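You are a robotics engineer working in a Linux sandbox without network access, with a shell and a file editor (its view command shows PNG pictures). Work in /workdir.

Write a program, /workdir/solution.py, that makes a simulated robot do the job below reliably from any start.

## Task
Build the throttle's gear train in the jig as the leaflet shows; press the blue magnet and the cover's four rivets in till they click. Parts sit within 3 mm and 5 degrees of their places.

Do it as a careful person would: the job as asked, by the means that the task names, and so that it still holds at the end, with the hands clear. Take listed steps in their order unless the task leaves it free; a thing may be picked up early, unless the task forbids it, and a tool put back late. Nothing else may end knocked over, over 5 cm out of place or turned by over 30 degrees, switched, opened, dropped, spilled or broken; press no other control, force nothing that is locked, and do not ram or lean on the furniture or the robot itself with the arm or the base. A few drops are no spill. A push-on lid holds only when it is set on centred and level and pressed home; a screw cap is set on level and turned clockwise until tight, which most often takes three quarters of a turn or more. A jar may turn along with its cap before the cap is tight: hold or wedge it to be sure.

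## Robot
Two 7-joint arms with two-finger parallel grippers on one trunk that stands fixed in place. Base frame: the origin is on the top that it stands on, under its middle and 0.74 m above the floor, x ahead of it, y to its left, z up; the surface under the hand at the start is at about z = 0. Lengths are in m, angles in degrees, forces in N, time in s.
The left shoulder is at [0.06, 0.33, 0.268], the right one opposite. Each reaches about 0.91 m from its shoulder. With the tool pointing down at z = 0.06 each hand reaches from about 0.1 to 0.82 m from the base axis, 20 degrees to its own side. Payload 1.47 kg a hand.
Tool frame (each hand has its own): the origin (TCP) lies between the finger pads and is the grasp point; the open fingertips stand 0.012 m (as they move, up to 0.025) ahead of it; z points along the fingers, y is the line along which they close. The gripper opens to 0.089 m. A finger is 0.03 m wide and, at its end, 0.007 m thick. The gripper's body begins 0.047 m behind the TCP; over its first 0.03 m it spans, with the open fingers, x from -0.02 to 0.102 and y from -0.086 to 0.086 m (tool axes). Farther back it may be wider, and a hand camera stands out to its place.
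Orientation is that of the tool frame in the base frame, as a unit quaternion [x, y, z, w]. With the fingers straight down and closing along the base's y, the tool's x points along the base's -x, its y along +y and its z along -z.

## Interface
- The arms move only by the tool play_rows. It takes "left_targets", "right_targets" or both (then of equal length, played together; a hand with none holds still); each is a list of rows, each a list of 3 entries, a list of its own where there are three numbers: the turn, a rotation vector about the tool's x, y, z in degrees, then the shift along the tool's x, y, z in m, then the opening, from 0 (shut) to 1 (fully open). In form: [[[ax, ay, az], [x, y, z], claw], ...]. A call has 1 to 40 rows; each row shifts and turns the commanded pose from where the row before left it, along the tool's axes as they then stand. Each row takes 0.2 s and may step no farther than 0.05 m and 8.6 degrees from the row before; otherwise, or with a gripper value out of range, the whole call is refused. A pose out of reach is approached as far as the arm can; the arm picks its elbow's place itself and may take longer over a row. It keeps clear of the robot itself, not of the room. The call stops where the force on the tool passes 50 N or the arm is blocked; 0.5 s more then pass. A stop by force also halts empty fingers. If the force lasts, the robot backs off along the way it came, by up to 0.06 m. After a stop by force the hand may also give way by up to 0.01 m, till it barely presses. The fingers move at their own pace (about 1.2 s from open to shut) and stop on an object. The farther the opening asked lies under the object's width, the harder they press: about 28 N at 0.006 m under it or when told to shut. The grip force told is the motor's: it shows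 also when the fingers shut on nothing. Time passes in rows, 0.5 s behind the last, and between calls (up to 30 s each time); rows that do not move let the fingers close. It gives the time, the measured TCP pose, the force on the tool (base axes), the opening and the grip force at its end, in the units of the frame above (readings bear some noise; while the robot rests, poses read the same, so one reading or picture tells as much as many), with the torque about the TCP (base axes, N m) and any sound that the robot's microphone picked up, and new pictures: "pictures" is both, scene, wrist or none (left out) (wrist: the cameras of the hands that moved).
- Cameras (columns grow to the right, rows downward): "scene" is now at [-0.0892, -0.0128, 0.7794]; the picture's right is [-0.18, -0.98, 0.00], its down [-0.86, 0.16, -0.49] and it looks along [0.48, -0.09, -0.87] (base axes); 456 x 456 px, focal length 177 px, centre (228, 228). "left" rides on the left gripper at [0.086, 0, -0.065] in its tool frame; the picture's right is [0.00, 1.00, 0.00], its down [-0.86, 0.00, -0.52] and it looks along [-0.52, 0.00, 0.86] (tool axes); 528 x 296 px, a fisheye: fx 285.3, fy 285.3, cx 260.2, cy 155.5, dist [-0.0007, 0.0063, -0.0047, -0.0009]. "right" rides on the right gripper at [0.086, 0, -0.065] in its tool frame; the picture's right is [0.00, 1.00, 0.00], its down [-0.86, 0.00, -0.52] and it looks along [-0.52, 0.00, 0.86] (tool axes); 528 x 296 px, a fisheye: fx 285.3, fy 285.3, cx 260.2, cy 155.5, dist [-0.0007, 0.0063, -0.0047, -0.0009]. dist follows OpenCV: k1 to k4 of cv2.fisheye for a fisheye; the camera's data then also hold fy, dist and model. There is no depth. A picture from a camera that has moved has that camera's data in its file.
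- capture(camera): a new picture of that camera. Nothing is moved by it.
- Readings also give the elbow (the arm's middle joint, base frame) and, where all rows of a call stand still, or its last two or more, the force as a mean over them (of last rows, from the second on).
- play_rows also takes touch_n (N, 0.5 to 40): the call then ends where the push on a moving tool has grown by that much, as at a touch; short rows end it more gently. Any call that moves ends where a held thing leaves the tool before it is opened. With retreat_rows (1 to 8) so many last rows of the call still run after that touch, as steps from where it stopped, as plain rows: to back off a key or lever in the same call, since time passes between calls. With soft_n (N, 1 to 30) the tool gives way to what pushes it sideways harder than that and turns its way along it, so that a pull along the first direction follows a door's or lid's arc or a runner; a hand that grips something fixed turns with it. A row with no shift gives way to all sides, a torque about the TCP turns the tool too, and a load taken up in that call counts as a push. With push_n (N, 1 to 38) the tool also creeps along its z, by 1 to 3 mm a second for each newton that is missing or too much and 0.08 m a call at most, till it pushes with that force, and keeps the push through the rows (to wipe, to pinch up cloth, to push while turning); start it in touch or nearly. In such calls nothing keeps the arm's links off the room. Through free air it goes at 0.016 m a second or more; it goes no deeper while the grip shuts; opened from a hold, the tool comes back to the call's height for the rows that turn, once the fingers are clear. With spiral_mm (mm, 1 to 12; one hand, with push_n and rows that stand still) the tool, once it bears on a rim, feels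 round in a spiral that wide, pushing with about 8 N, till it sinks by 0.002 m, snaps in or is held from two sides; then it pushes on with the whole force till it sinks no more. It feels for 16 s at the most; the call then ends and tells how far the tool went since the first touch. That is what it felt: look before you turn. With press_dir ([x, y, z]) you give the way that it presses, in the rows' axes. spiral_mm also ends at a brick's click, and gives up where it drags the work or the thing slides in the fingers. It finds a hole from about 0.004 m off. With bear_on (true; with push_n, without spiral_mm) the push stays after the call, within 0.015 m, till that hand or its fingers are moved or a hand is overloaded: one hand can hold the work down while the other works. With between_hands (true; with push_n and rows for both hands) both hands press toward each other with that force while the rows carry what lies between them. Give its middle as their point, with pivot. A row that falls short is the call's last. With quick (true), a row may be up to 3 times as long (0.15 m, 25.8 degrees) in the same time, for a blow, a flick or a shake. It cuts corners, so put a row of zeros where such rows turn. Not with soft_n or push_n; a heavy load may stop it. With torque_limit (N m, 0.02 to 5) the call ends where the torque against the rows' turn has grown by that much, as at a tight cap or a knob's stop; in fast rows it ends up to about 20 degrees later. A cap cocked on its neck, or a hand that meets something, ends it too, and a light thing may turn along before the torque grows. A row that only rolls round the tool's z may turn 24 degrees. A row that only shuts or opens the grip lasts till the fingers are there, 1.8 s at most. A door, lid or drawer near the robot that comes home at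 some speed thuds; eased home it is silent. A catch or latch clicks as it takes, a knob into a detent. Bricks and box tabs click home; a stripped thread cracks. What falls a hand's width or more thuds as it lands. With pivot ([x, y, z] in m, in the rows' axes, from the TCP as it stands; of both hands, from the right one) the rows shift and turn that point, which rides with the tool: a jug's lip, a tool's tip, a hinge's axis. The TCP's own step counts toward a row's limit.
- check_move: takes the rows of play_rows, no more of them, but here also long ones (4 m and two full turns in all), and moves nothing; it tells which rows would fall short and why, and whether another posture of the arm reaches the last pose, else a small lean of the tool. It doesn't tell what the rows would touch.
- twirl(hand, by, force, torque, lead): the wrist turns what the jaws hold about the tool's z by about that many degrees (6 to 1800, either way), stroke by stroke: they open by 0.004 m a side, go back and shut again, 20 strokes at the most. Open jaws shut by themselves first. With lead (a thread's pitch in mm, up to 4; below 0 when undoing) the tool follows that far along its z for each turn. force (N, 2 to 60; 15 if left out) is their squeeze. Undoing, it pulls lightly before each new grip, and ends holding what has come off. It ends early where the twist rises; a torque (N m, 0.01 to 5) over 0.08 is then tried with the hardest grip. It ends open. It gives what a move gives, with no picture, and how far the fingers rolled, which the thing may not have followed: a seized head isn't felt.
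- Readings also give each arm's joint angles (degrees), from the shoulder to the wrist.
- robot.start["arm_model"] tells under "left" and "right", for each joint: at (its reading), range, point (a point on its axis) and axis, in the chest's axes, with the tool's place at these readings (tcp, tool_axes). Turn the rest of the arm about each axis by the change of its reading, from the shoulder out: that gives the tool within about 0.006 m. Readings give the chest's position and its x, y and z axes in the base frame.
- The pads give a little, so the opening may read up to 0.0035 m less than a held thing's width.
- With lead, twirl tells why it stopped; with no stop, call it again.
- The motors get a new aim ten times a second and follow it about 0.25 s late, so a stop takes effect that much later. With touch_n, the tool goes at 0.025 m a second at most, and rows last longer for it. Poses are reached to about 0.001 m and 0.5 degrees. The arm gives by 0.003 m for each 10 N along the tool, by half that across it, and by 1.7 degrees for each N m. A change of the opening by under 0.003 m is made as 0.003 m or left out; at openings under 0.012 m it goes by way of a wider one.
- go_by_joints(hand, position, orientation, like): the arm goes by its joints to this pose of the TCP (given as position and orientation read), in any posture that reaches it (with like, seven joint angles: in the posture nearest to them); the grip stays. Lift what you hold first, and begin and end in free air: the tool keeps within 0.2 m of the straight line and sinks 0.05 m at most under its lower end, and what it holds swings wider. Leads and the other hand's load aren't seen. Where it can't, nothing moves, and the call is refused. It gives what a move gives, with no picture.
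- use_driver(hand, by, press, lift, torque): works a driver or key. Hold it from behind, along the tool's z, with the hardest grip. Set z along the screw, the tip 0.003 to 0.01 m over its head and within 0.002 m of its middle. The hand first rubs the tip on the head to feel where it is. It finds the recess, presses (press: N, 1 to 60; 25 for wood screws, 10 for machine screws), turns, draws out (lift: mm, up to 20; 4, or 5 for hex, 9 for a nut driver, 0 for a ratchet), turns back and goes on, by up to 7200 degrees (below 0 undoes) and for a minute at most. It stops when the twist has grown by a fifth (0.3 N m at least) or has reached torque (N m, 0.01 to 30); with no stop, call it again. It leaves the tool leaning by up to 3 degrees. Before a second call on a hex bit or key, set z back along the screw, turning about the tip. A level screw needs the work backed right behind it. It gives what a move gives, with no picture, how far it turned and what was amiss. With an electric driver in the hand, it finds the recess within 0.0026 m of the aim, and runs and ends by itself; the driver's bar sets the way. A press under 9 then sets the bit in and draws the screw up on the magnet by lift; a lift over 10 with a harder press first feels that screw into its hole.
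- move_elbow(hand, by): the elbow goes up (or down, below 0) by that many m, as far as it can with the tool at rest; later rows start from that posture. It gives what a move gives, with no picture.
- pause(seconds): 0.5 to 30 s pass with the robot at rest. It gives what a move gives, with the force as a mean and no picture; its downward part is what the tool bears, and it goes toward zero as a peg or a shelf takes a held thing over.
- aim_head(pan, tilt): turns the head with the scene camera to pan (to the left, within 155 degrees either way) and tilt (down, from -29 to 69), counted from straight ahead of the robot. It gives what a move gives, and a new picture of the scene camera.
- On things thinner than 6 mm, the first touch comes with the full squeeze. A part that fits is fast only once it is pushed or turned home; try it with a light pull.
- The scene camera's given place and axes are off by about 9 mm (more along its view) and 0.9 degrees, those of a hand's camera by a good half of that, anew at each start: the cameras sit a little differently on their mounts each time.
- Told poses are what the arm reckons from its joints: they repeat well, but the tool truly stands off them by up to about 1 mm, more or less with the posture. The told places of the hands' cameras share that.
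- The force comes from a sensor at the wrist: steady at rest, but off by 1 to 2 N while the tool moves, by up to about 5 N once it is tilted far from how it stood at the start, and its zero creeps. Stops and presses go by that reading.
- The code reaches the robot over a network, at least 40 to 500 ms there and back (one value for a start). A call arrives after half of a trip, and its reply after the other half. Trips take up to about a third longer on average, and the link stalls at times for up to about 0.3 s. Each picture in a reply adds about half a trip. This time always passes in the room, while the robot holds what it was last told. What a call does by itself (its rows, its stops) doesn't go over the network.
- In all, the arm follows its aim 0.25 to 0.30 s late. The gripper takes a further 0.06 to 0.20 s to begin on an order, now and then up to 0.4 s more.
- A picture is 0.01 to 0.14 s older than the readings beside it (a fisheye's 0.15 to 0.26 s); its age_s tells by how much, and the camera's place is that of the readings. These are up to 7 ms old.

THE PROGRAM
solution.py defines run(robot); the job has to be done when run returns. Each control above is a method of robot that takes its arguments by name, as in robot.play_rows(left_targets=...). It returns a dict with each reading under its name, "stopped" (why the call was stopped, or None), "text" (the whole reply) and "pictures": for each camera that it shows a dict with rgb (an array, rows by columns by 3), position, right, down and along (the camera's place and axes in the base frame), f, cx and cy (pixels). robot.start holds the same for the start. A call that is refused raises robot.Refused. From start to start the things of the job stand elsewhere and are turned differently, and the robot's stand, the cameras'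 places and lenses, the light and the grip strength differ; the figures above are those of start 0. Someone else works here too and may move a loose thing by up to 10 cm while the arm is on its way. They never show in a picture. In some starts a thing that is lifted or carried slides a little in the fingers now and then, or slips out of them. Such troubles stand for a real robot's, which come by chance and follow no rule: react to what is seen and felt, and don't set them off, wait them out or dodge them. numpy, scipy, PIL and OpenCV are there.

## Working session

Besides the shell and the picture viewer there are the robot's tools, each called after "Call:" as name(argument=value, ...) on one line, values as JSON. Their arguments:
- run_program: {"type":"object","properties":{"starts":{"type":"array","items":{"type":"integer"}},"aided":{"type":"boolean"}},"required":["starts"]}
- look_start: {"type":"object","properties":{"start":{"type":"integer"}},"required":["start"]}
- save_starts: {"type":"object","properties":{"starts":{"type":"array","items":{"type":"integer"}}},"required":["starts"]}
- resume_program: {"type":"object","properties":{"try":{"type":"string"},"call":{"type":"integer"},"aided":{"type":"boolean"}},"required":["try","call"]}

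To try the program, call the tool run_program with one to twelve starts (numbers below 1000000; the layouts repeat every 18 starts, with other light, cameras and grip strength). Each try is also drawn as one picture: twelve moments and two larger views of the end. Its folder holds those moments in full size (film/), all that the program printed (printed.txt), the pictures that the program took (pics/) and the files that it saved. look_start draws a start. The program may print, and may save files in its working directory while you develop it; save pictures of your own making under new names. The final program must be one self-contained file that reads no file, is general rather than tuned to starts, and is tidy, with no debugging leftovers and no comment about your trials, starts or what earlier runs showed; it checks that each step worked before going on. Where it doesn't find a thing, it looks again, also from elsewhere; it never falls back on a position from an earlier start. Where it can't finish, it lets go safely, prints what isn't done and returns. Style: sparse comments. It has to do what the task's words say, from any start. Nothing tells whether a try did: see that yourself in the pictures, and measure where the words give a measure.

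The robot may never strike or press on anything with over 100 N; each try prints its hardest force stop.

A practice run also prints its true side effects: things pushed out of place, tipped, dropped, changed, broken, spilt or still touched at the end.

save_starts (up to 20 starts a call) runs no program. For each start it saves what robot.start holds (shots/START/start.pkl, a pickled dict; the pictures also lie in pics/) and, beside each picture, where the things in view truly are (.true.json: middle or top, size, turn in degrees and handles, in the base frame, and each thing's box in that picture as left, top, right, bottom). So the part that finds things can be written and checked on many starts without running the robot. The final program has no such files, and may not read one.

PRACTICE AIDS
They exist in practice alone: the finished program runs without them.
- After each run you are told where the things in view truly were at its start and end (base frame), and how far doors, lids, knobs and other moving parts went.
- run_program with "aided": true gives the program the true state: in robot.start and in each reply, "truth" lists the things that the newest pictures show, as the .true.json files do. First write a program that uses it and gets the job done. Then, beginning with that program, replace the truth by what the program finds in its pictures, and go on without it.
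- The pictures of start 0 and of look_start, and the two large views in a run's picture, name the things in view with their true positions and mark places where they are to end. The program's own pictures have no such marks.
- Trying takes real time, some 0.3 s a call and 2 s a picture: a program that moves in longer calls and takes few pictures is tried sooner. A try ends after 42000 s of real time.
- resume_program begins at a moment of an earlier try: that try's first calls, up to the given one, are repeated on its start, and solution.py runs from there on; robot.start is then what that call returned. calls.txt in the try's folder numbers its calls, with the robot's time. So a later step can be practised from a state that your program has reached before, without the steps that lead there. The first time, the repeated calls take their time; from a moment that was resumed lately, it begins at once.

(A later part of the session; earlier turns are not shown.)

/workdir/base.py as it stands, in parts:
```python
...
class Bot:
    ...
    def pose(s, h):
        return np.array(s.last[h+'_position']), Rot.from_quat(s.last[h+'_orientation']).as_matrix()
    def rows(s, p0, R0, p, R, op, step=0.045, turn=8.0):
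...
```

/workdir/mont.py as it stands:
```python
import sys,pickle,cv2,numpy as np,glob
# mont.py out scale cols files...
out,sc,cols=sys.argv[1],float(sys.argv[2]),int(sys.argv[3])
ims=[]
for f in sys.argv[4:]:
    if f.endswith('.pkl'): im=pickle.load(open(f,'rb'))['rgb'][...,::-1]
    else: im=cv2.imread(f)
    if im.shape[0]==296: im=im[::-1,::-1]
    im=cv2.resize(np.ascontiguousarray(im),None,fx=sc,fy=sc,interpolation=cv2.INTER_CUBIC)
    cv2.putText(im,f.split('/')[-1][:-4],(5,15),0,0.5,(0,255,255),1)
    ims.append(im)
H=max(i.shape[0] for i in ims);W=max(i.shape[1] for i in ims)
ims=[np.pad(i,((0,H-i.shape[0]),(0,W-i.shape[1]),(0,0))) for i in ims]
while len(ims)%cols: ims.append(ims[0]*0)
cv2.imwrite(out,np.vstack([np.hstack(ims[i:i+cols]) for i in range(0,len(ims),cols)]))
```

View /workdir/v/a.png

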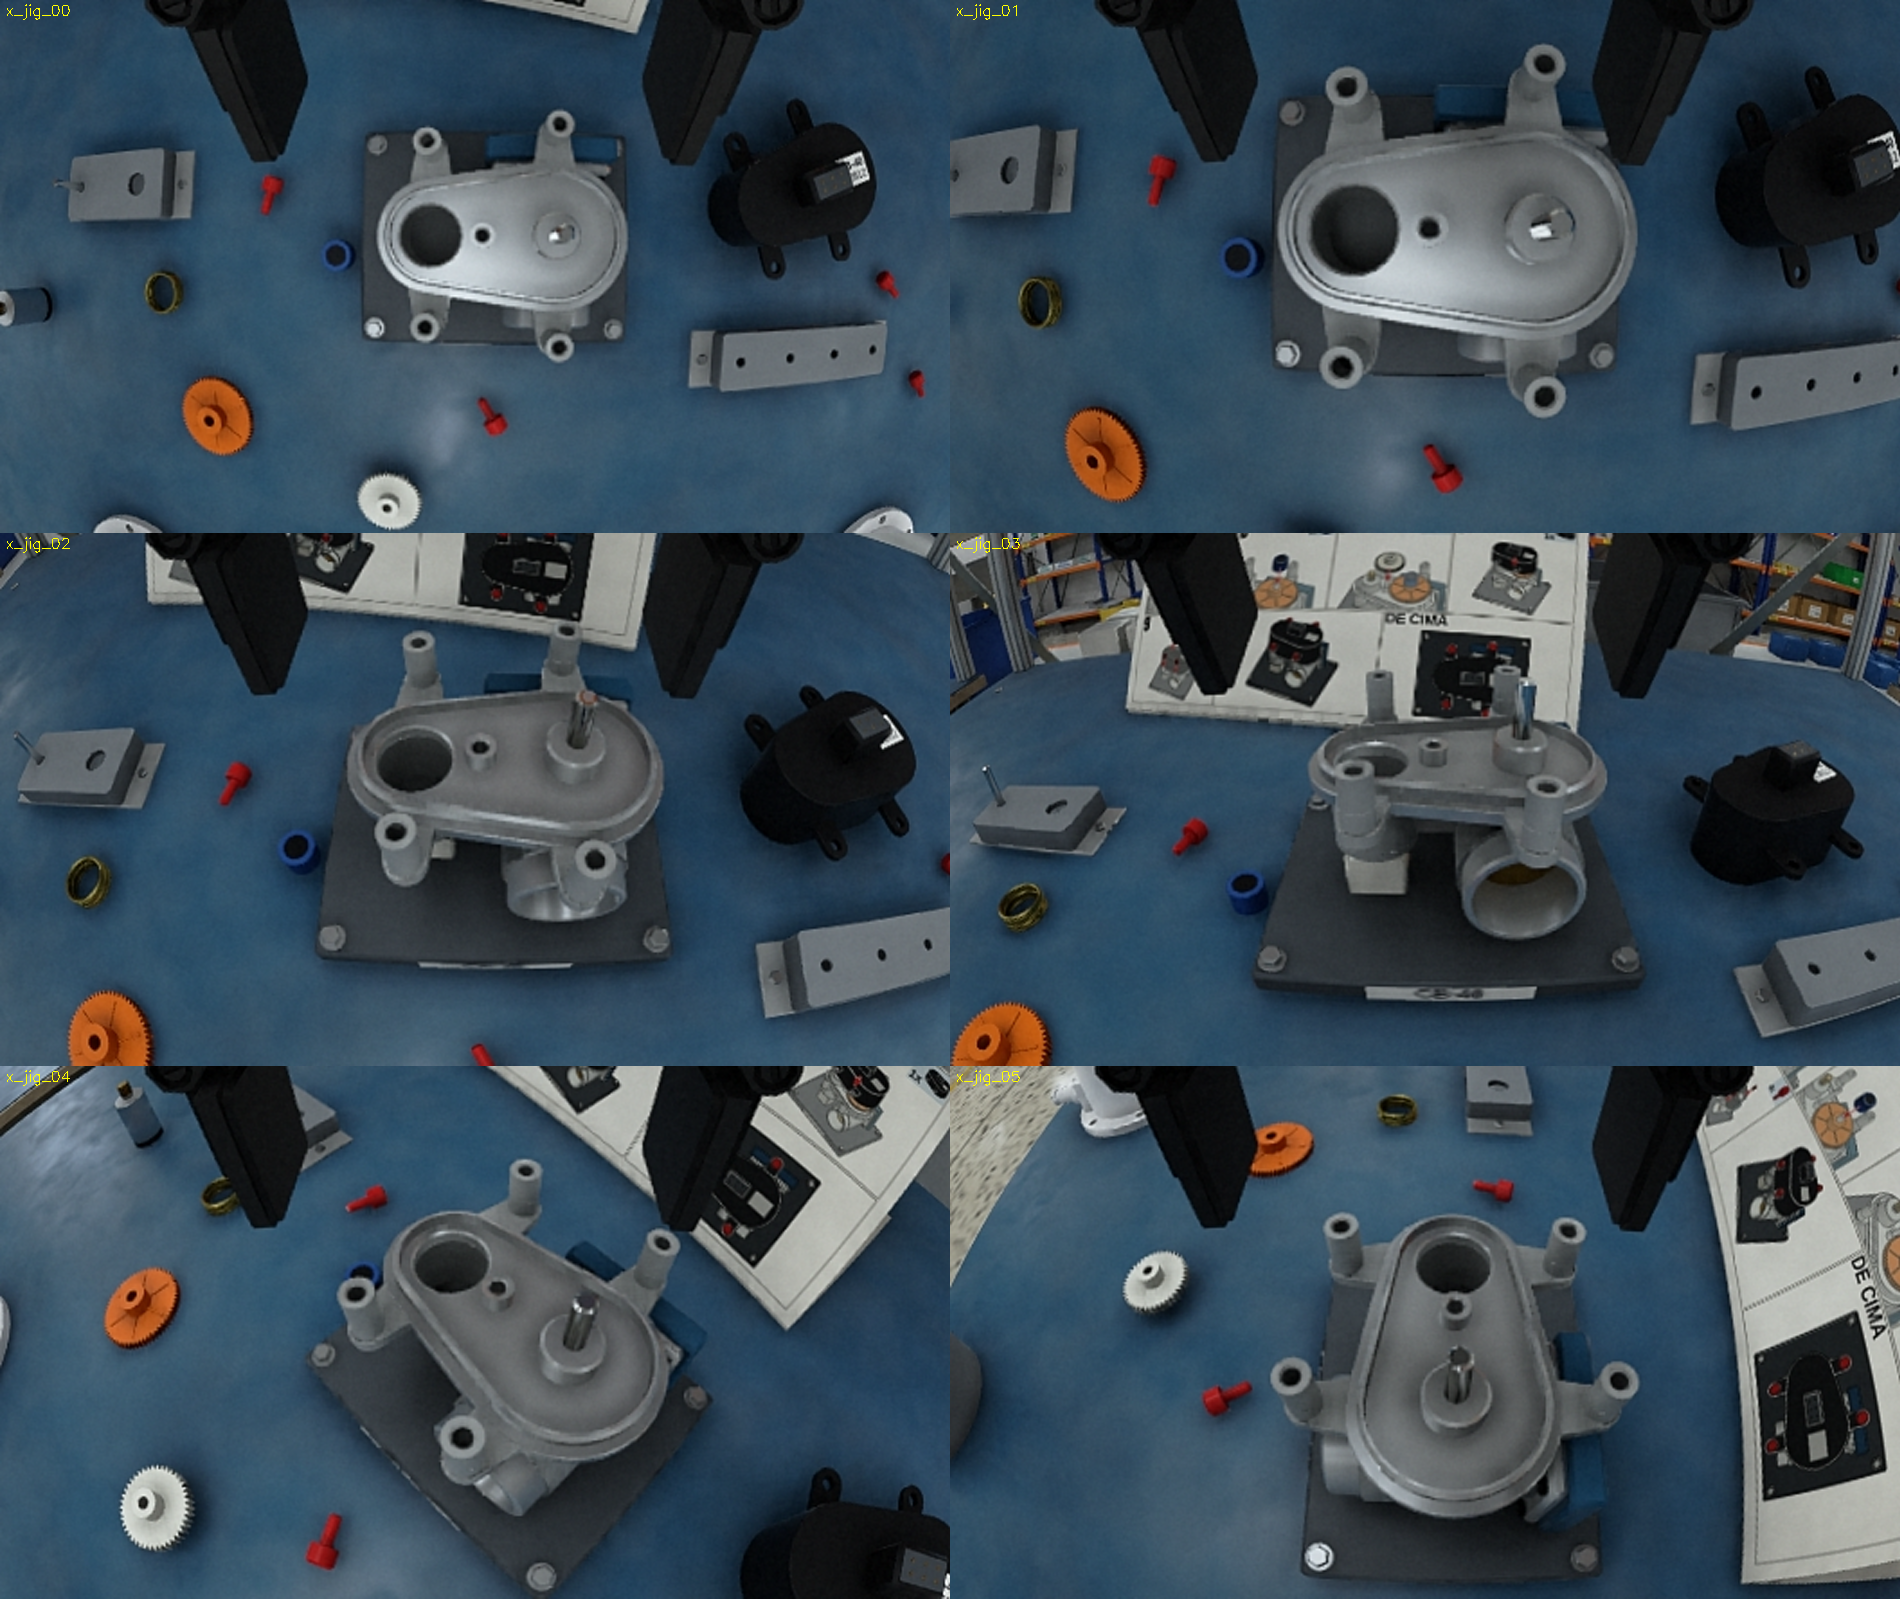

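View /workdir/v/b.png

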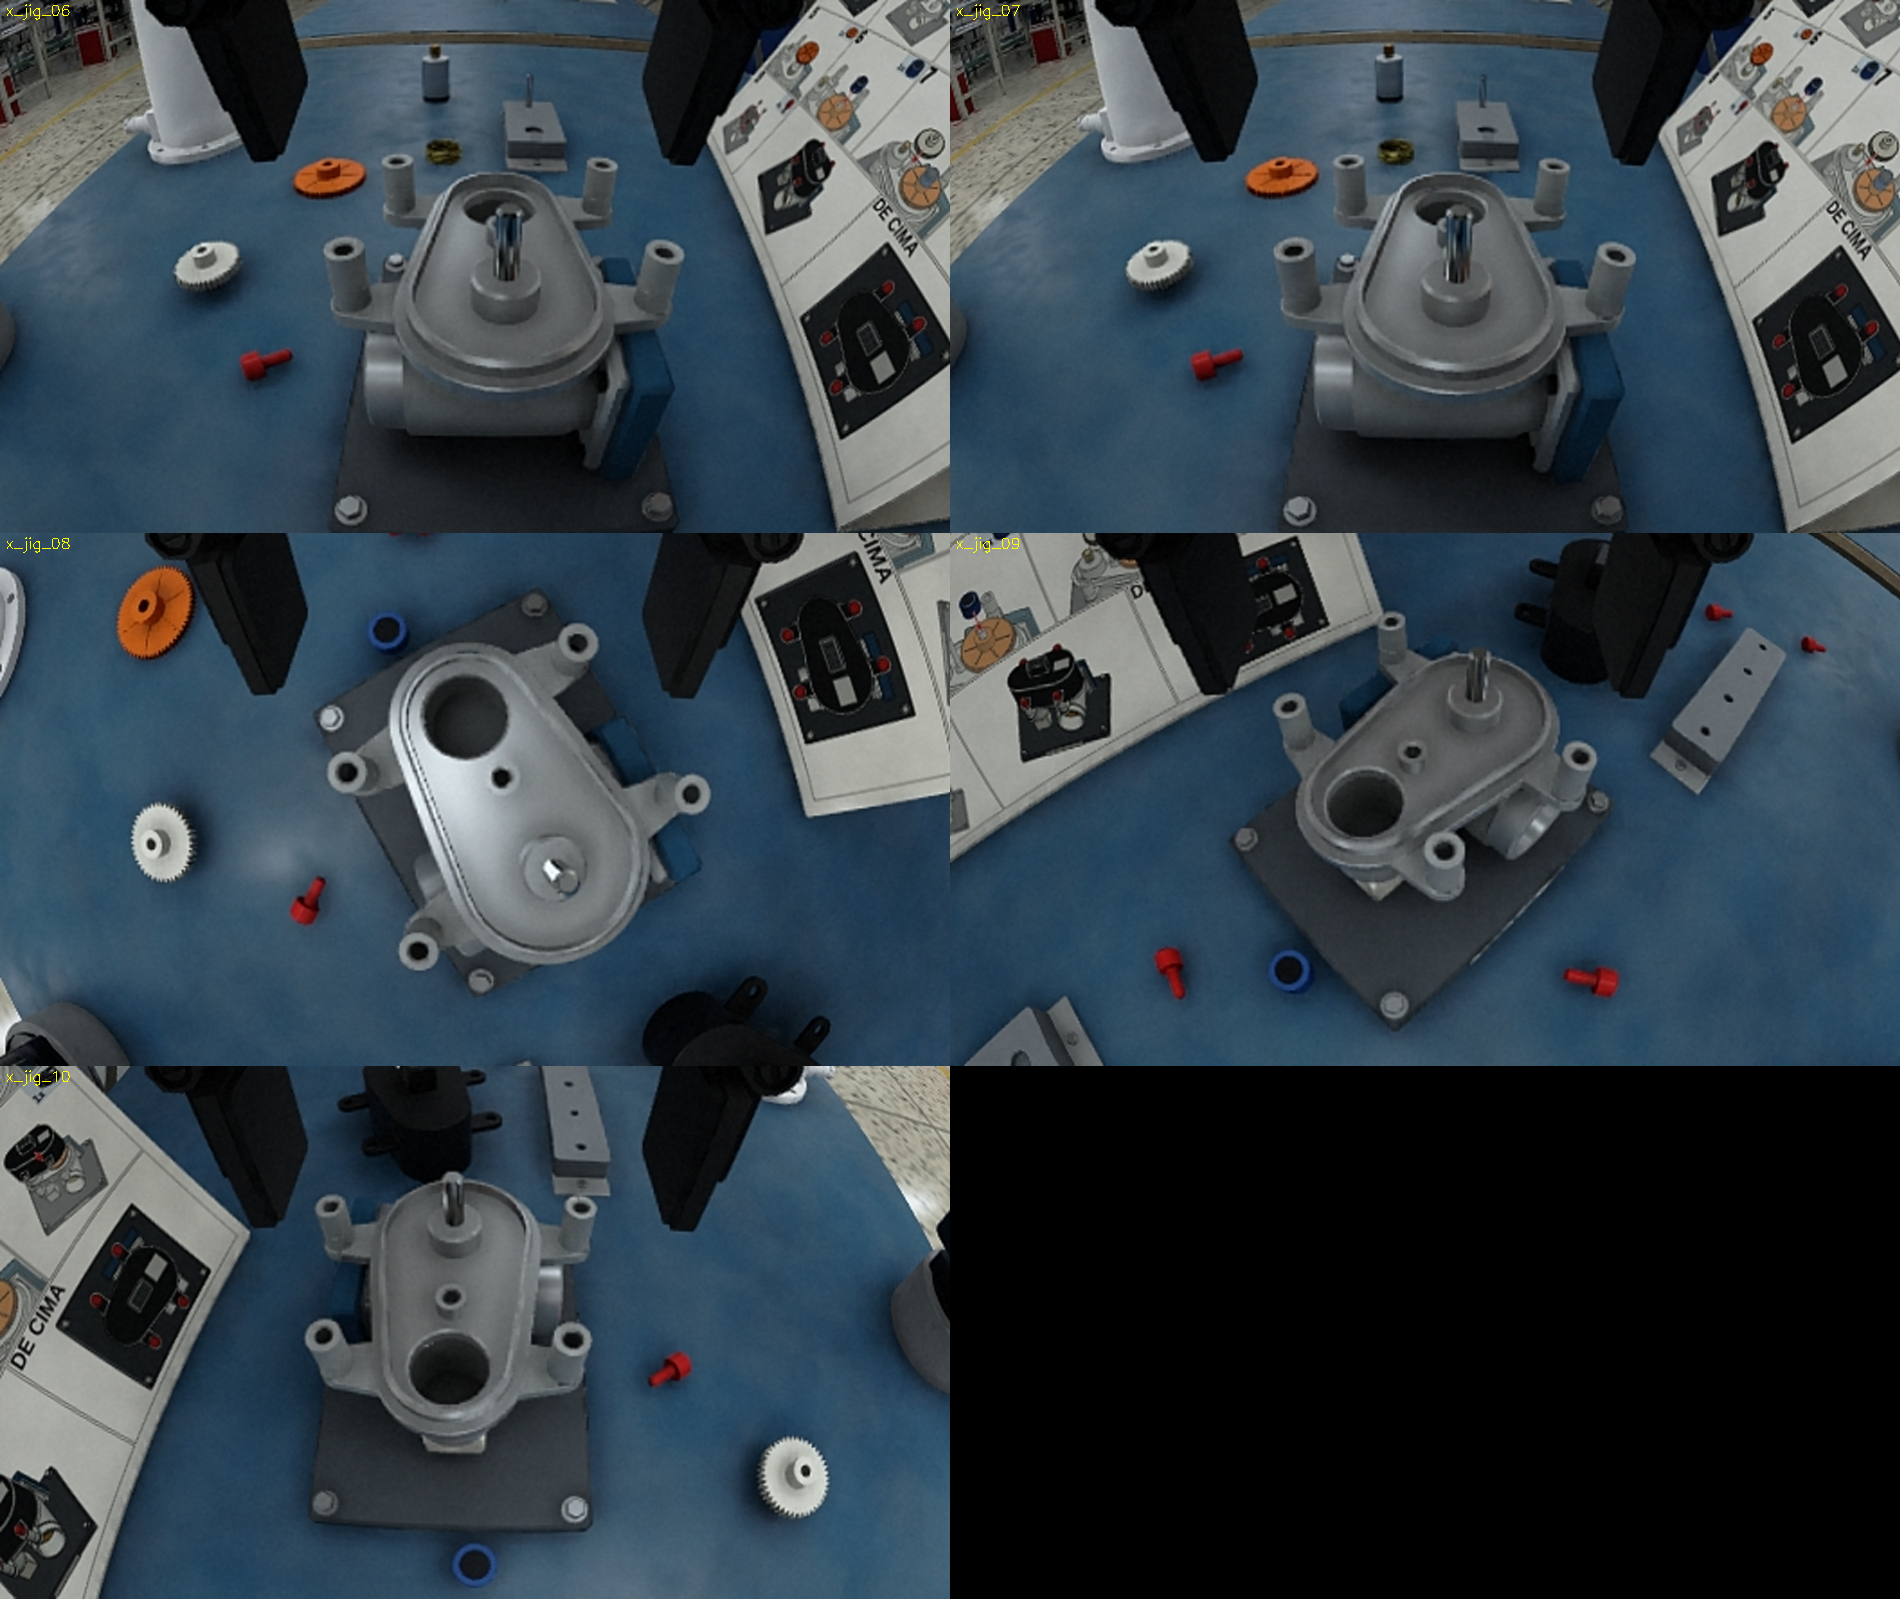

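View /workdir/v/c.png

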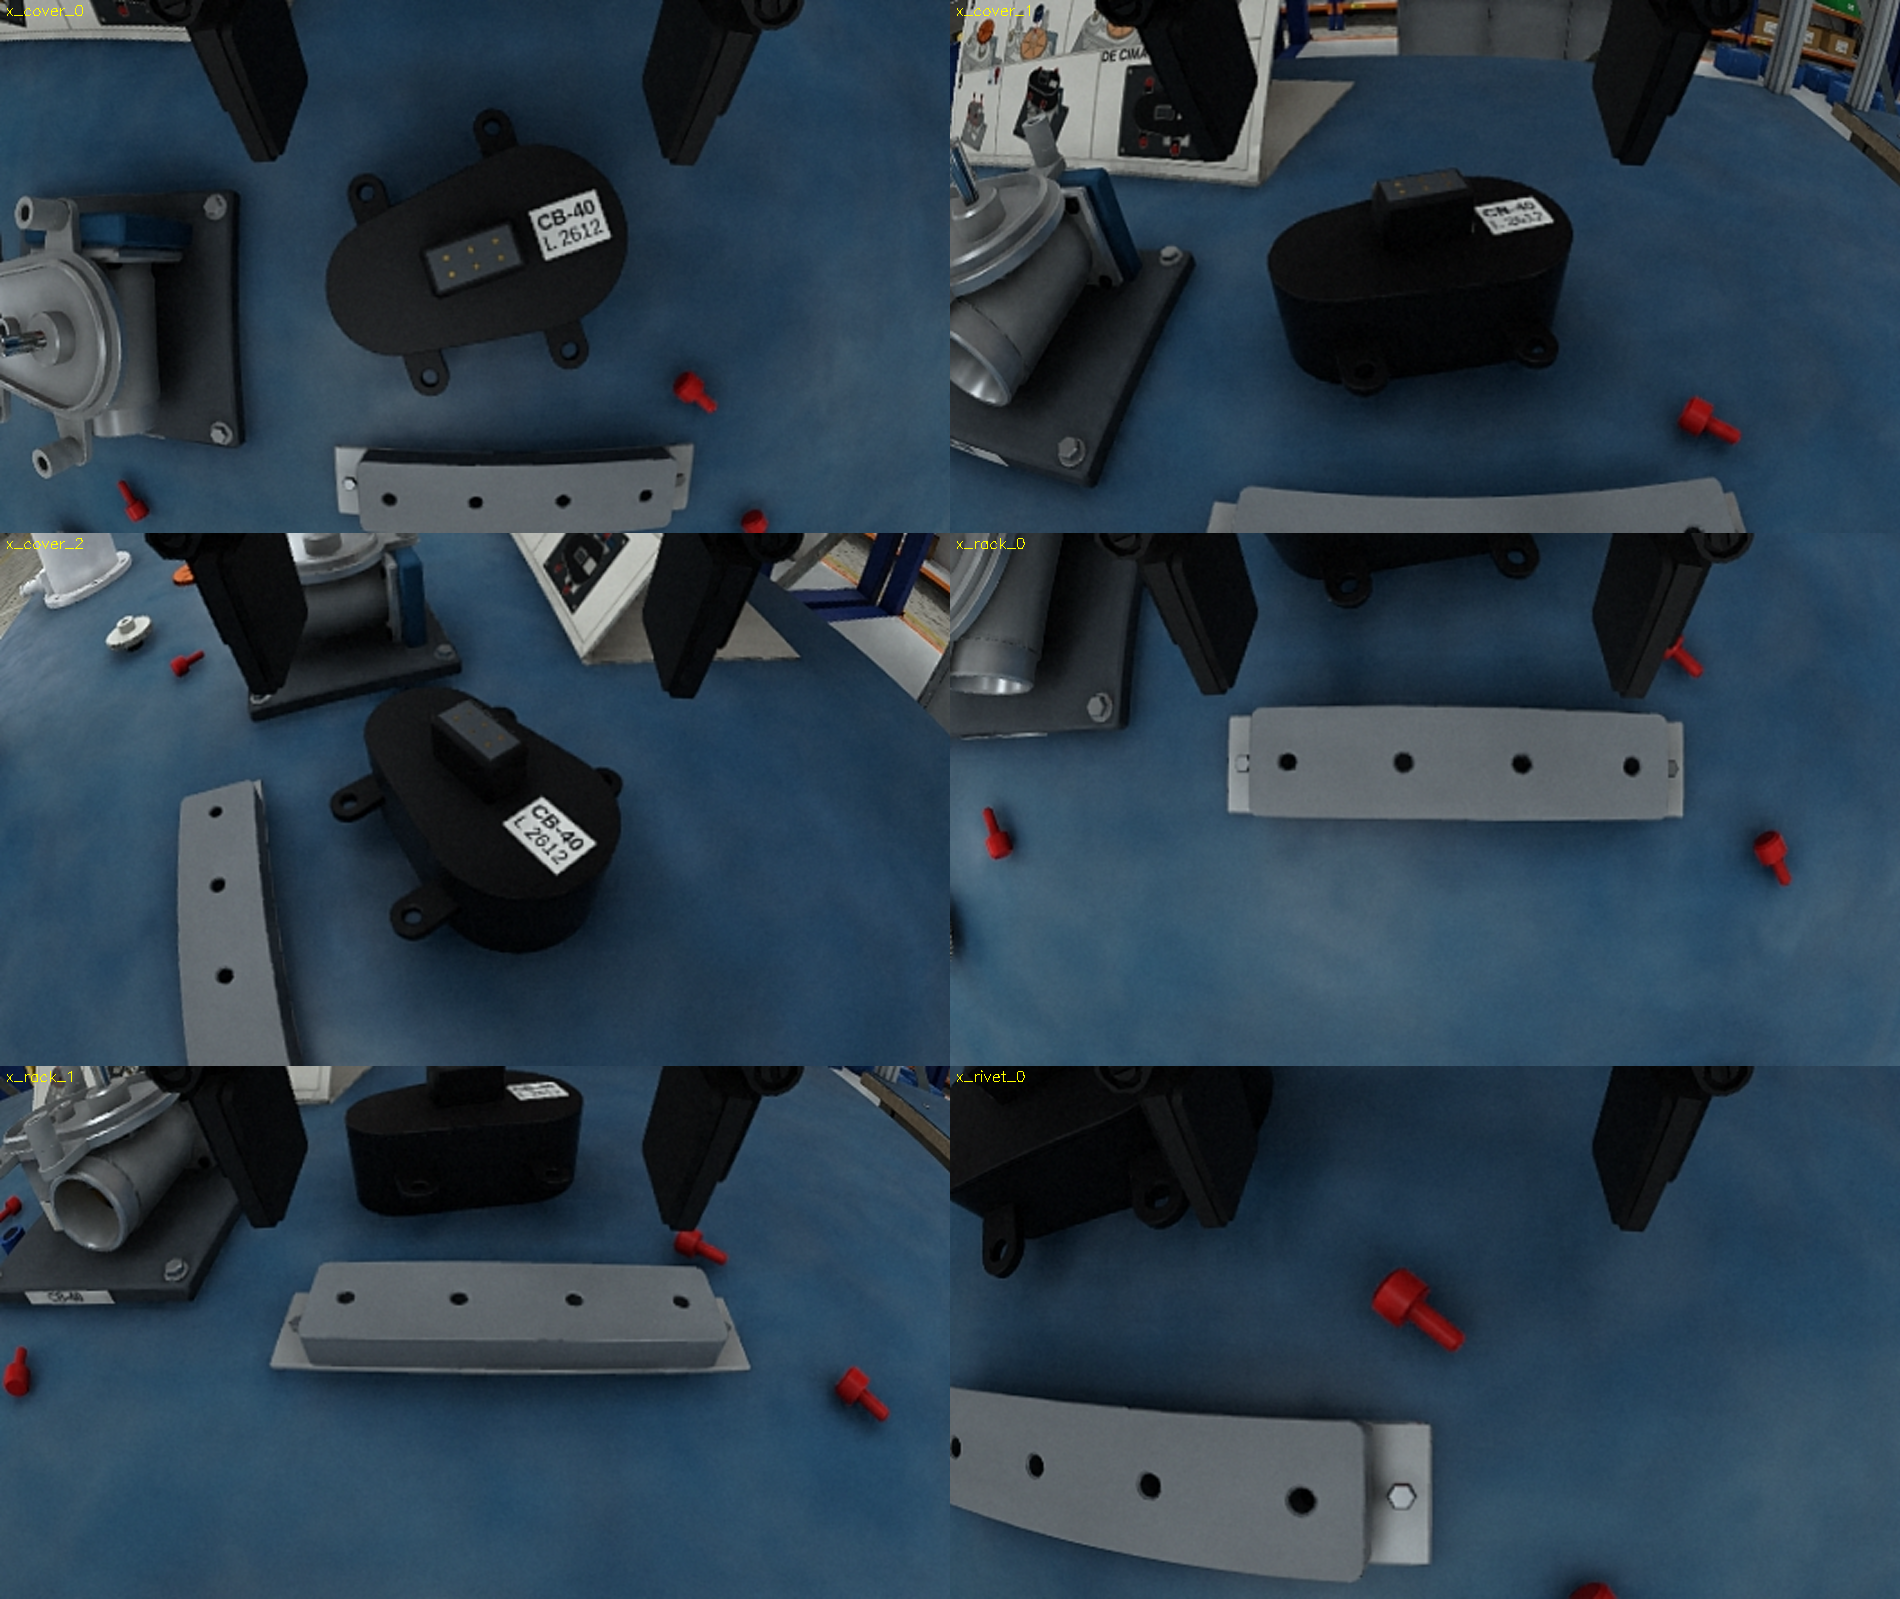

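View /workdir/v/d.png

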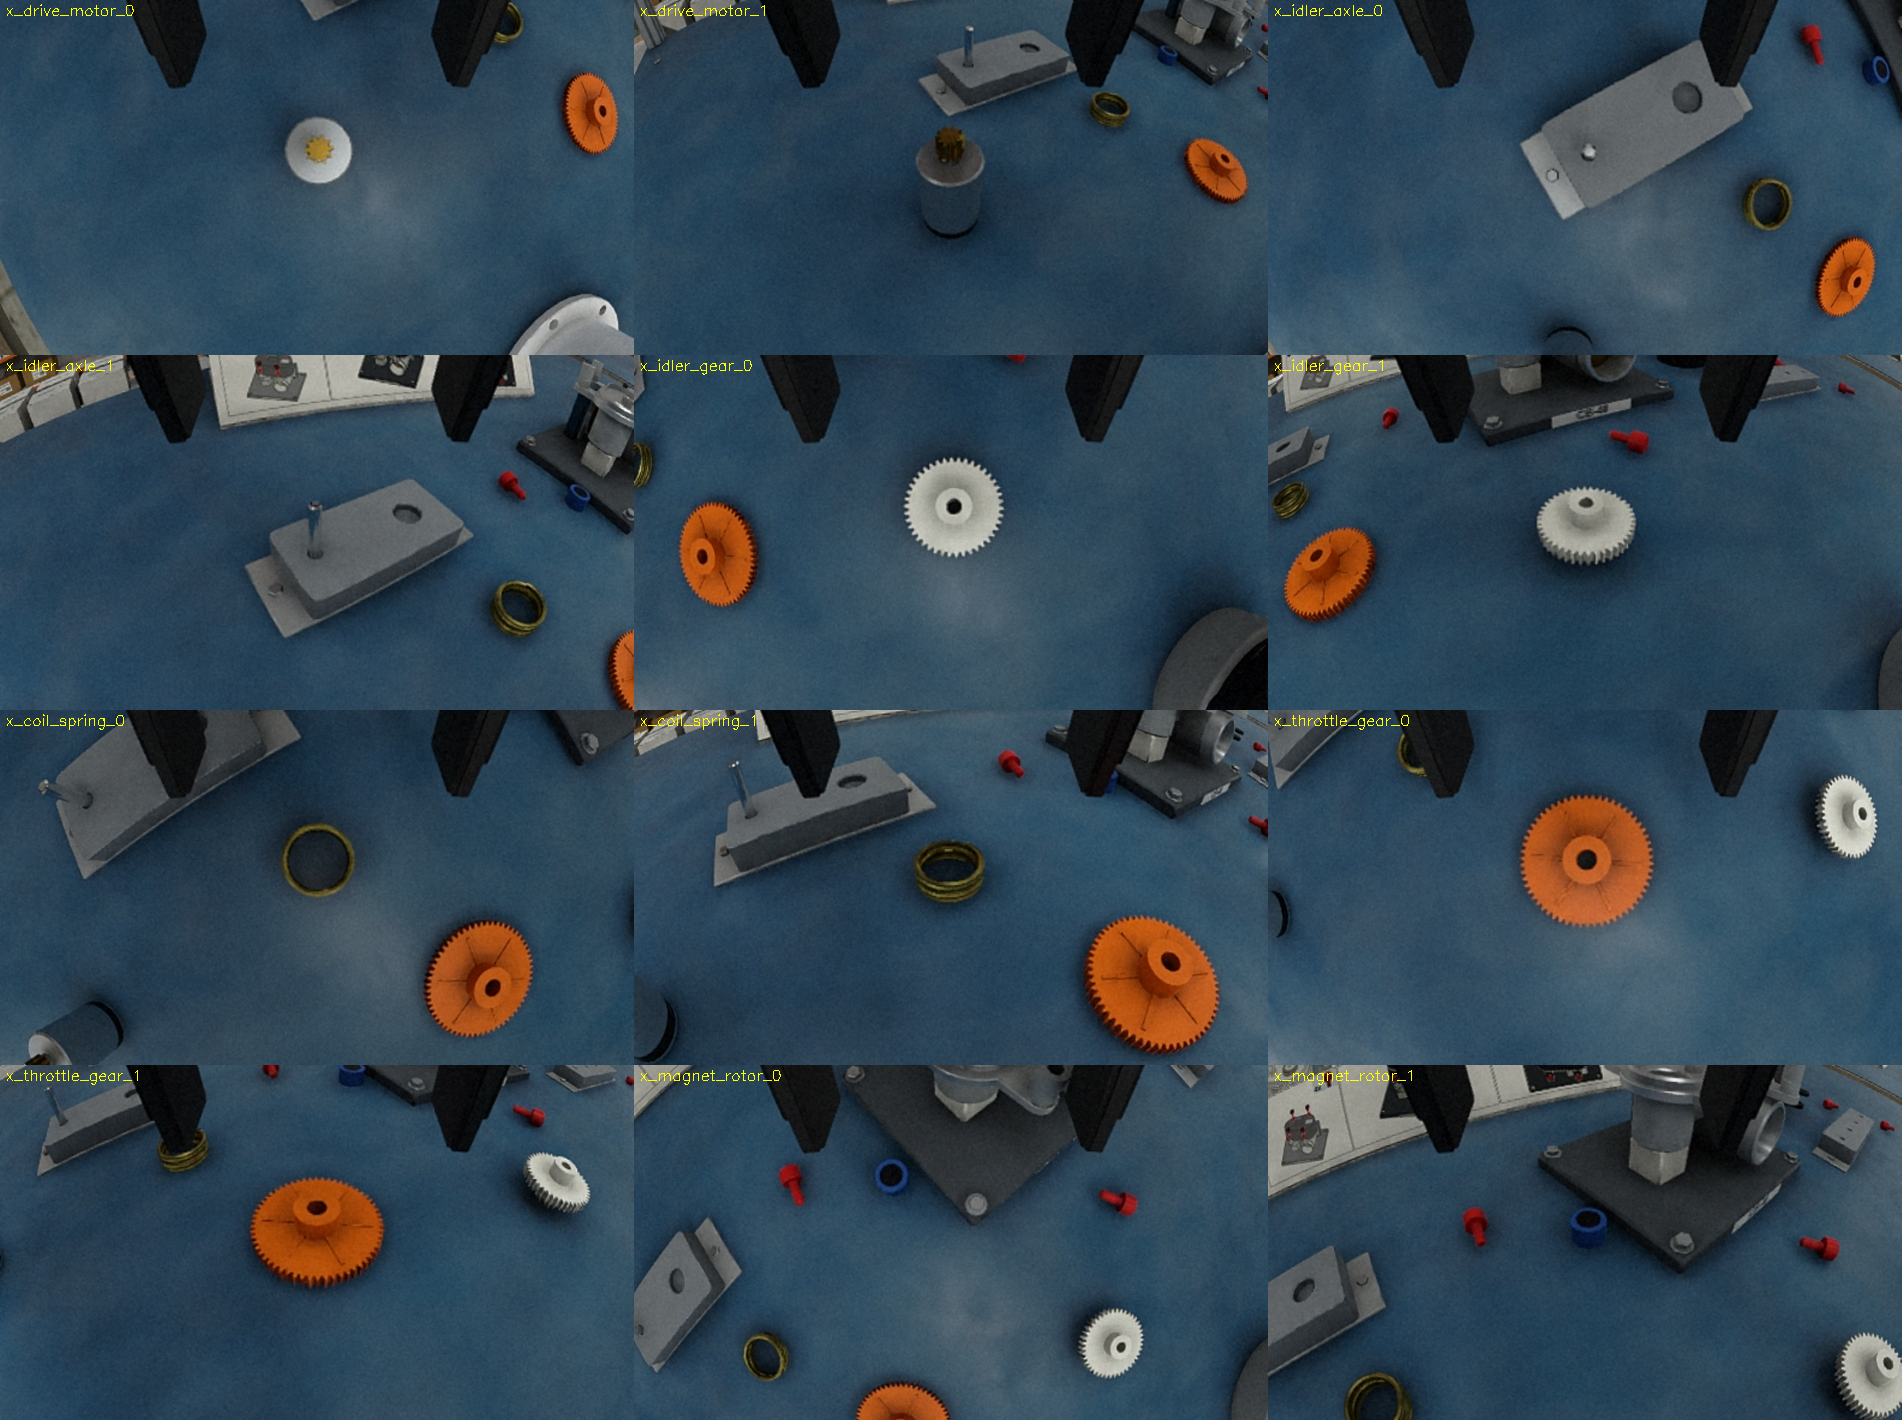

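View /workdir/runs/004_start6/film.png

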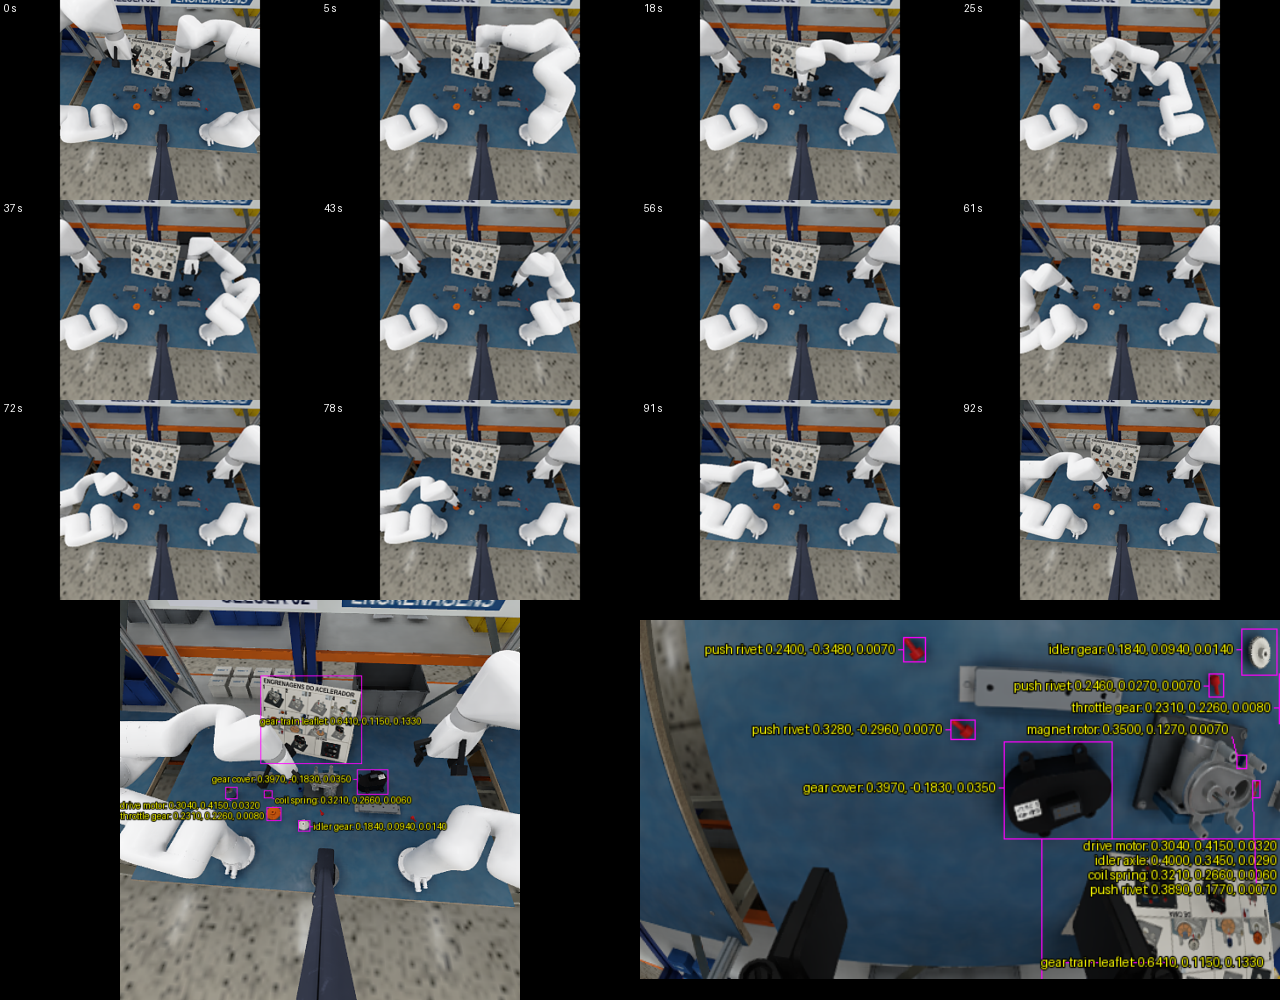

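```bash
cd /workdir
cat > cam.py <<'EOF'
import numpy as np, cv2, pickle
from scipy.spatial.transform import Rotation as Rot
from scipy.optimize import least_squares
from scipy import ndimage as ndi
class Cam:
    def __init__(s, d, err=np.zeros(6)):
        s.d = d; s.rgb = d['rgb']; s.f = d['f']; s.fy = d.get('fy', d['f']); s.cx = d['cx']; s.cy = d['cy']
        s.k = np.array(d['dist']) if 'dist' in d else None
        R = np.array([d['right'], d['down'], d['along']]).T
        u, _, vt = np.linalg.svd(R); s.R0 = u @ vt; s.p0 = np.array(d['position'])
        s.set(err)
    def set(s, e):
        s.p = s.p0 + s.R0 @ e[:3]; s.R = s.R0 @ Rot.from_rotvec(e[3:6]).as_matrix(); return s
    def proj(s, P):
        q = (np.asarray(P) - s.p) @ s.R
        if s.k is None: return np.stack([s.f*q[...,0]/q[...,2]+s.cx, s.f*q[...,1]/q[...,2]+s.cy], -1)
        r = np.hypot(q[...,0], q[...,1]) + 1e-12; t = np.arctan2(r, q[...,2]); t2 = t*t
        td = t*(1+t2*(s.k[0]+t2*(s.k[1]+t2*(s.k[2]+t2*s.k[3]))))
        return np.stack([s.f*td*q[...,0]/r+s.cx, s.fy*td*q[...,1]/r+s.cy], -1)
    def ray(s, uv):
        uv = np.asarray(uv, float); x = (uv[...,0]-s.cx)/s.f; y = (uv[...,1]-s.cy)/s.fy
        if s.k is None: d = np.stack([x, y, np.ones_like(x)], -1)
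        else:
            td = np.hypot(x, y)+1e-12; t = td.copy()
            for _ in range(6):
                t2 = t*t; t = td/(1+t2*(s.k[0]+t2*(s.k[1]+t2*(s.k[2]+t2*s.k[3]))))
            d = np.stack([np.sin(t)*x/td, np.sin(t)*y/td, np.cos(t)], -1)
        d = d @ s.R.T
        return d/np.linalg.norm(d, axis=-1, keepdims=True)
    def onz(s, uv, z):
        d = s.ray(uv); return s.p + d*((z-s.p[2])/d[...,2:3])
    def ortho(s, c, z, half, res, yaw=0):
        g = np.arange(-half, half+1e-9, res); X, Y = np.meshgrid(-g, -g, indexing='ij')
        a = np.radians(yaw)
        P = np.stack([c[0]+X*np.cos(a)-Y*np.sin(a), c[1]+X*np.sin(a)+Y*np.cos(a), np.full_like(X, z)], -1); uv = s.proj(P).astype(np.float32)
        return cv2.remap(s.rgb, uv[...,0], uv[...,1], cv2.INTER_CUBIC)
def load(f, err=np.zeros(6)): return Cam(pickle.load(open(f, 'rb')), err)
def tri(obs):
    A = np.zeros((3,3)); b = np.zeros(3)
    for c, uv in obs:
        d = c.ray(uv); M = np.eye(3)-np.outer(d, d); A += M; b += M@c.p
    return np.linalg.solve(A, b)
def circ(c, r, n=36):
    a = np.arange(n)*2*np.pi/n
    N = np.stack([np.cos(a), np.sin(a), 0*a], -1)
    return np.asarray(c)+r*N, N
def edges(cam, img, P, N, sign, reach=3.0):
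    """edge offsets along the image normal; sign>0: brighter outward"""
    uv = cam.proj(P); T = np.cross([0,0,1.], N)
    t = cam.proj(P+1e-4*T)-uv; n = np.stack([t[:,1], -t[:,0]], -1); n /= np.linalg.norm(n, axis=1, keepdims=True)
    n *= np.sign(((cam.proj(P+1e-4*N)-uv)*n).sum(1))[:,None]
    st = 0.25; s = np.arange(-reach-0.5, reach+0.51, st)
    Q = uv[:,None]+s[None,:,None]*n[:,None]
    v = ndi.map_coordinates(img, [Q[...,1], Q[...,0]], order=3, mode='nearest')
    g = (v[:,4:]-v[:,:-4])*sign; s = s[2:-2]
    i = np.clip(g.argmax(1), 1, len(s)-2); k = np.arange(len(P))
    a, b, c = g[k,i-1], g[k,i], g[k,i+1]
    off = s[i]+st*np.clip(0.5*(a-c)/np.minimum(a-2*b+c, -1e-6), -1, 1)
    ok = (b >= a)&(b >= c)&(uv[:,0]>3)&(uv[:,0]<img.shape[1]-4)&(uv[:,1]>3)&(uv[:,1]<img.shape[0]-4)
    return uv+off[:,None]*n, n, b*ok
EOF
cat > t1.py <<'EOF'
from cam import *
C=[load(f'runs/004_start6/x_jig_{k:02d}.pkl') for k in range(11)]
def m(k,x,y,ox,oy): return (C[k],np.array([527-((x-ox+.5)/1.8-.5),295-((y-oy+.5)/1.8-.5)]))
F={'pA':[m(1,1346,87,950,0),m(2,418,641,0,533),m(5,1566,1229,950,1066)],
'pB':[m(1,1544,63,950,0),m(2,567,630,0,533),m(5,1617,1378,950,1066)],
'pC':[m(1,1342,367,950,0),m(2,395,832,0,533),m(5,1340,1225,950,1066)],
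'pD':[m(1,1544,397,950,0),m(2,594,860,0,533),m(5,1290,1376,950,1066)],
'ax':[m(1,1430,228,950,0),m(2,481,747,0,533),m(5,1455,1306,950,1066)],
'po':[m(1,1356,229,950,0),m(2,414,763,0,533),m(5,1453,1267,950,1066)],
'sh':[m(2,586,697,0,533),m(5,1461,1355,950,1066),m(4,586,1300,0,1066)],
'bo':[m(2,577,743,0,533),m(5,1456,1396,950,1066),m(4,573,1348,0,1066)],
'b1':[m(2,332,936,0,533),m(1,1288,354,950,0),m(3,1272,958,950,533)],
'b2':[m(2,657,938,0,533),m(1,1602,355,950,0),m(3,1627,958,950,533)],
}
P={k:tri(v) for k,v in F.items()}
for k in P: print(k,np.round(P[k],4),[np.round(np.linalg.norm(c.proj(P[k])-u),1) for c,u in F[k]])
names=['pA','pB','pC','pD','ax','po']
x=np.concatenate([np.zeros(6)]+[np.r_[P[k],r] for k,r in zip(names,[.0035]*5+[.016])]+[np.zeros(6*11),[.0075]])
G=[c.rgb.astype(float).mean(2) for c in C]
def cams(x):
    return [c.set(x[:6]+x[30+6*i:36+6*i]) for i,c in enumerate(C)]
for it,reach in enumerate([4,3,2,1.5,1.5]):
    obs=[]
    for i,c in enumerate(cams(x)):
        if i in (3,6,7): continue
        for j in range(6):
            q=x[6+4*j:10+4*j]; Pp,N=circ(q[:3],q[3]); uv,n,w=edges(c,G[i],Pp,N,1,reach)
            ok=w>8; obs.append((i,j,N[ok],uv[ok],n[ok]))
    def res(x):
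        cs=cams(x); r=[]
        for i,j,N,uv,n in obs:
            q=x[6+4*j:10+4*j]; r.append(((cs[i].proj(q[:3]+q[3]*N)-uv)*n).sum(1))
        r.append(x[:3]/0.005);r.append(x[3:6]/0.01); r.append((x[30:96].reshape(-1,6)/[.0003,.0003,.0003,.0005,.0005,.0005]).ravel())
        return np.concatenate(r)
    s=least_squares(res,x,loss='soft_l1',f_scale=0.5,x_scale=1e-3); x=s.x
    print(it,np.median(abs(s.fun)),np.round(x[:6]*1e3,2))
for j,k in enumerate(names): print(k,np.round(x[6+4*j:10+4*j]*1e3,2))
print(np.round(x[30:96].reshape(-1,6)*1e3,2))
np.save('v/x6.npy',x)
EOF
python3 t1.py
```

```text
pA [0.3999 0.0593 0.0946] [np.float64(1.8), np.float64(1.5), np.float64(1.8)]
pB [ 4.083e-01 -3.000e-04  9.360e-02] [np.float64(1.3), np.float64(1.1), np.float64(1.4)]
pC [0.3175 0.0603 0.0948] [np.float64(1.3), np.float64(1.8), np.float64(1.7)]
pD [0.3079 0.0008 0.0942] [np.float64(1.5), np.float64(2.5), np.float64(2.6)]
ax [0.3587 0.0345 0.0804] [np.float64(1.7), np.float64(1.4), np.float64(1.5)]
po [0.3589 0.0597 0.0697] [np.float64(1.1), np.float64(1.5), np.float64(1.4)]
sh [0.3588 0.0004 0.1091] [np.float64(1.1), np.float64(1.9), np.float64(0.7)]
bo [ 0.3584 -0.0007  0.0829] [np.float64(2.2), np.float64(1.6), np.float64(1.5)]
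b1 [0.3049 0.0998 0.0176] [np.float64(0.1), np.float64(0.3), np.float64(0.4)]
b2 [ 0.3034 -0.0435  0.0165] [np.float64(0.6), np.float64(0.3), np.float64(0.5)]
0 0.29917114810114165 [ -2.54   0.65 -10.5   -6.11   4.15  -3.56]
1 0.21502004577934503 [ -2.83   0.12 -10.67  -9.38   4.55  -9.5 ]
2 0.21310335478865122 [ -2.91   0.11 -10.66  -9.43   4.8  -10.83]
3 0.20769853814807687 [ -2.94   0.16 -10.77  -9.14   4.97 -11.46]
4 0.20636788939304052 [ -2.93   0.16 -10.77  -9.12   4.89 -11.38]
pA [403.12  59.55  99.07   3.27]
pB [412.2   -2.63  98.77   3.23]
pC [316.85  59.48  99.02   3.33]
pD [307.88  -2.65  98.87   3.29]
ax [359.89  33.41  84.96   3.2 ]
po [360.05  59.47  76.8   15.29]
[[-0.13 -0.04  0.    0.02 -0.08  0.03]
 [-0.09 -0.    0.05  0.02 -0.07  0.13]
 [ 0.13  0.02 -0.48 -0.02  0.17 -0.18]
 [-0.   -0.   -0.   -0.    0.    0.  ]
 [-0.06 -0.16 -0.06  0.09 -0.09  0.09]
 [ 0.53  0.37  0.14 -0.06  0.13 -0.19]
 [-0.   -0.    0.    0.    0.    0.  ]
 [-0.   -0.    0.   -0.    0.   -0.  ]
 [-0.18  0.09 -0.23 -0.07 -0.05  0.08]
 [ 0.01  0.06  0.12 -0.08 -0.01  0.25]
 [ 0.1  -0.27  0.07  0.1   0.04 -0.26]]
```

```bash
cd /workdir; cat >> cam.py <<'EOF'
def overlay(cam, curves, centre, half, sc, gamma=1.0):
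    u, v = cam.proj(np.array(centre)); 
    M = np.array([[-1/sc, 0, u+half], [0, -1/sc, v+half]])
    n = int(2*half*sc)
    im = cv2.warpAffine(cam.rgb, M, (n, n), flags=cv2.INTER_CUBIC|cv2.WARP_INVERSE_MAP)
    im = (255*(im/255.)**gamma).astype(np.uint8)[...,::-1].copy()
    for P in curves:
        uv = cam.proj(P); q = np.stack([(u+half-uv[:,0])*sc, (v+half-uv[:,1])*sc], -1)
        for a in q: cv2.circle(im, (int(a[0]*16), int(a[1]*16)), 14, (0,255,0), -1, cv2.LINE_AA, 4)
    return im
def grid(ims, cols, out):
    H=max(i.shape[0] for i in ims);W=max(i.shape[1] for i in ims)
    ims=[np.pad(i,((0,H-i.shape[0]),(0,W-i.shape[1]),(0,0))) for i in ims]
    while len(ims)%cols: ims.append(ims[0]*0)
    cv2.imwrite(out,np.vstack([np.hstack(ims[i:i+cols]) for i in range(0,len(ims),cols)]))
EOF
cat > t2.py <<'EOF'
from cam import *
x=np.load('v/x6.npy')
C=[load(f'runs/004_start6/x_jig_{k:02d}.pkl',x[:6]+x[30+6*k:36+6*k]) for k in range(11)]
O=np.array([0.360,-0.0026,0])
def c(u,v,z,r,n=24): return circ(O+np.array([u,v,z])*1e-3,r*1e-3,n)[0]
cur=[c(0,0,88,12),c(0,0,77,12),c(0,0,114,4.,12),c(0,36,85,5.5,12),c(0,36,77,5.5,12),c(0,62,77,15.3),c(0,62,40,15.3)]
for u,v in [(52.2,0),(-52.2,0),(43.1,62),(-43.1,62)]: cur+=[c(u,v,99,6.5,16),c(u,v,77,6.5,16)]
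for z,a,b in [(77,36.5,27.5),(83,32,23)]:
    cur+=[c(0,0,z,a,60)[30:],c(0,62,z,b,60)[:31]]
ims=[overlay(C[k],cur,O+[0,0.025,0.085],115,3.6) for k in (1,3,6,10)]
grid(ims,2,'v/a.png')
EOF
python3 t2.py
```

```text
(no output)
```

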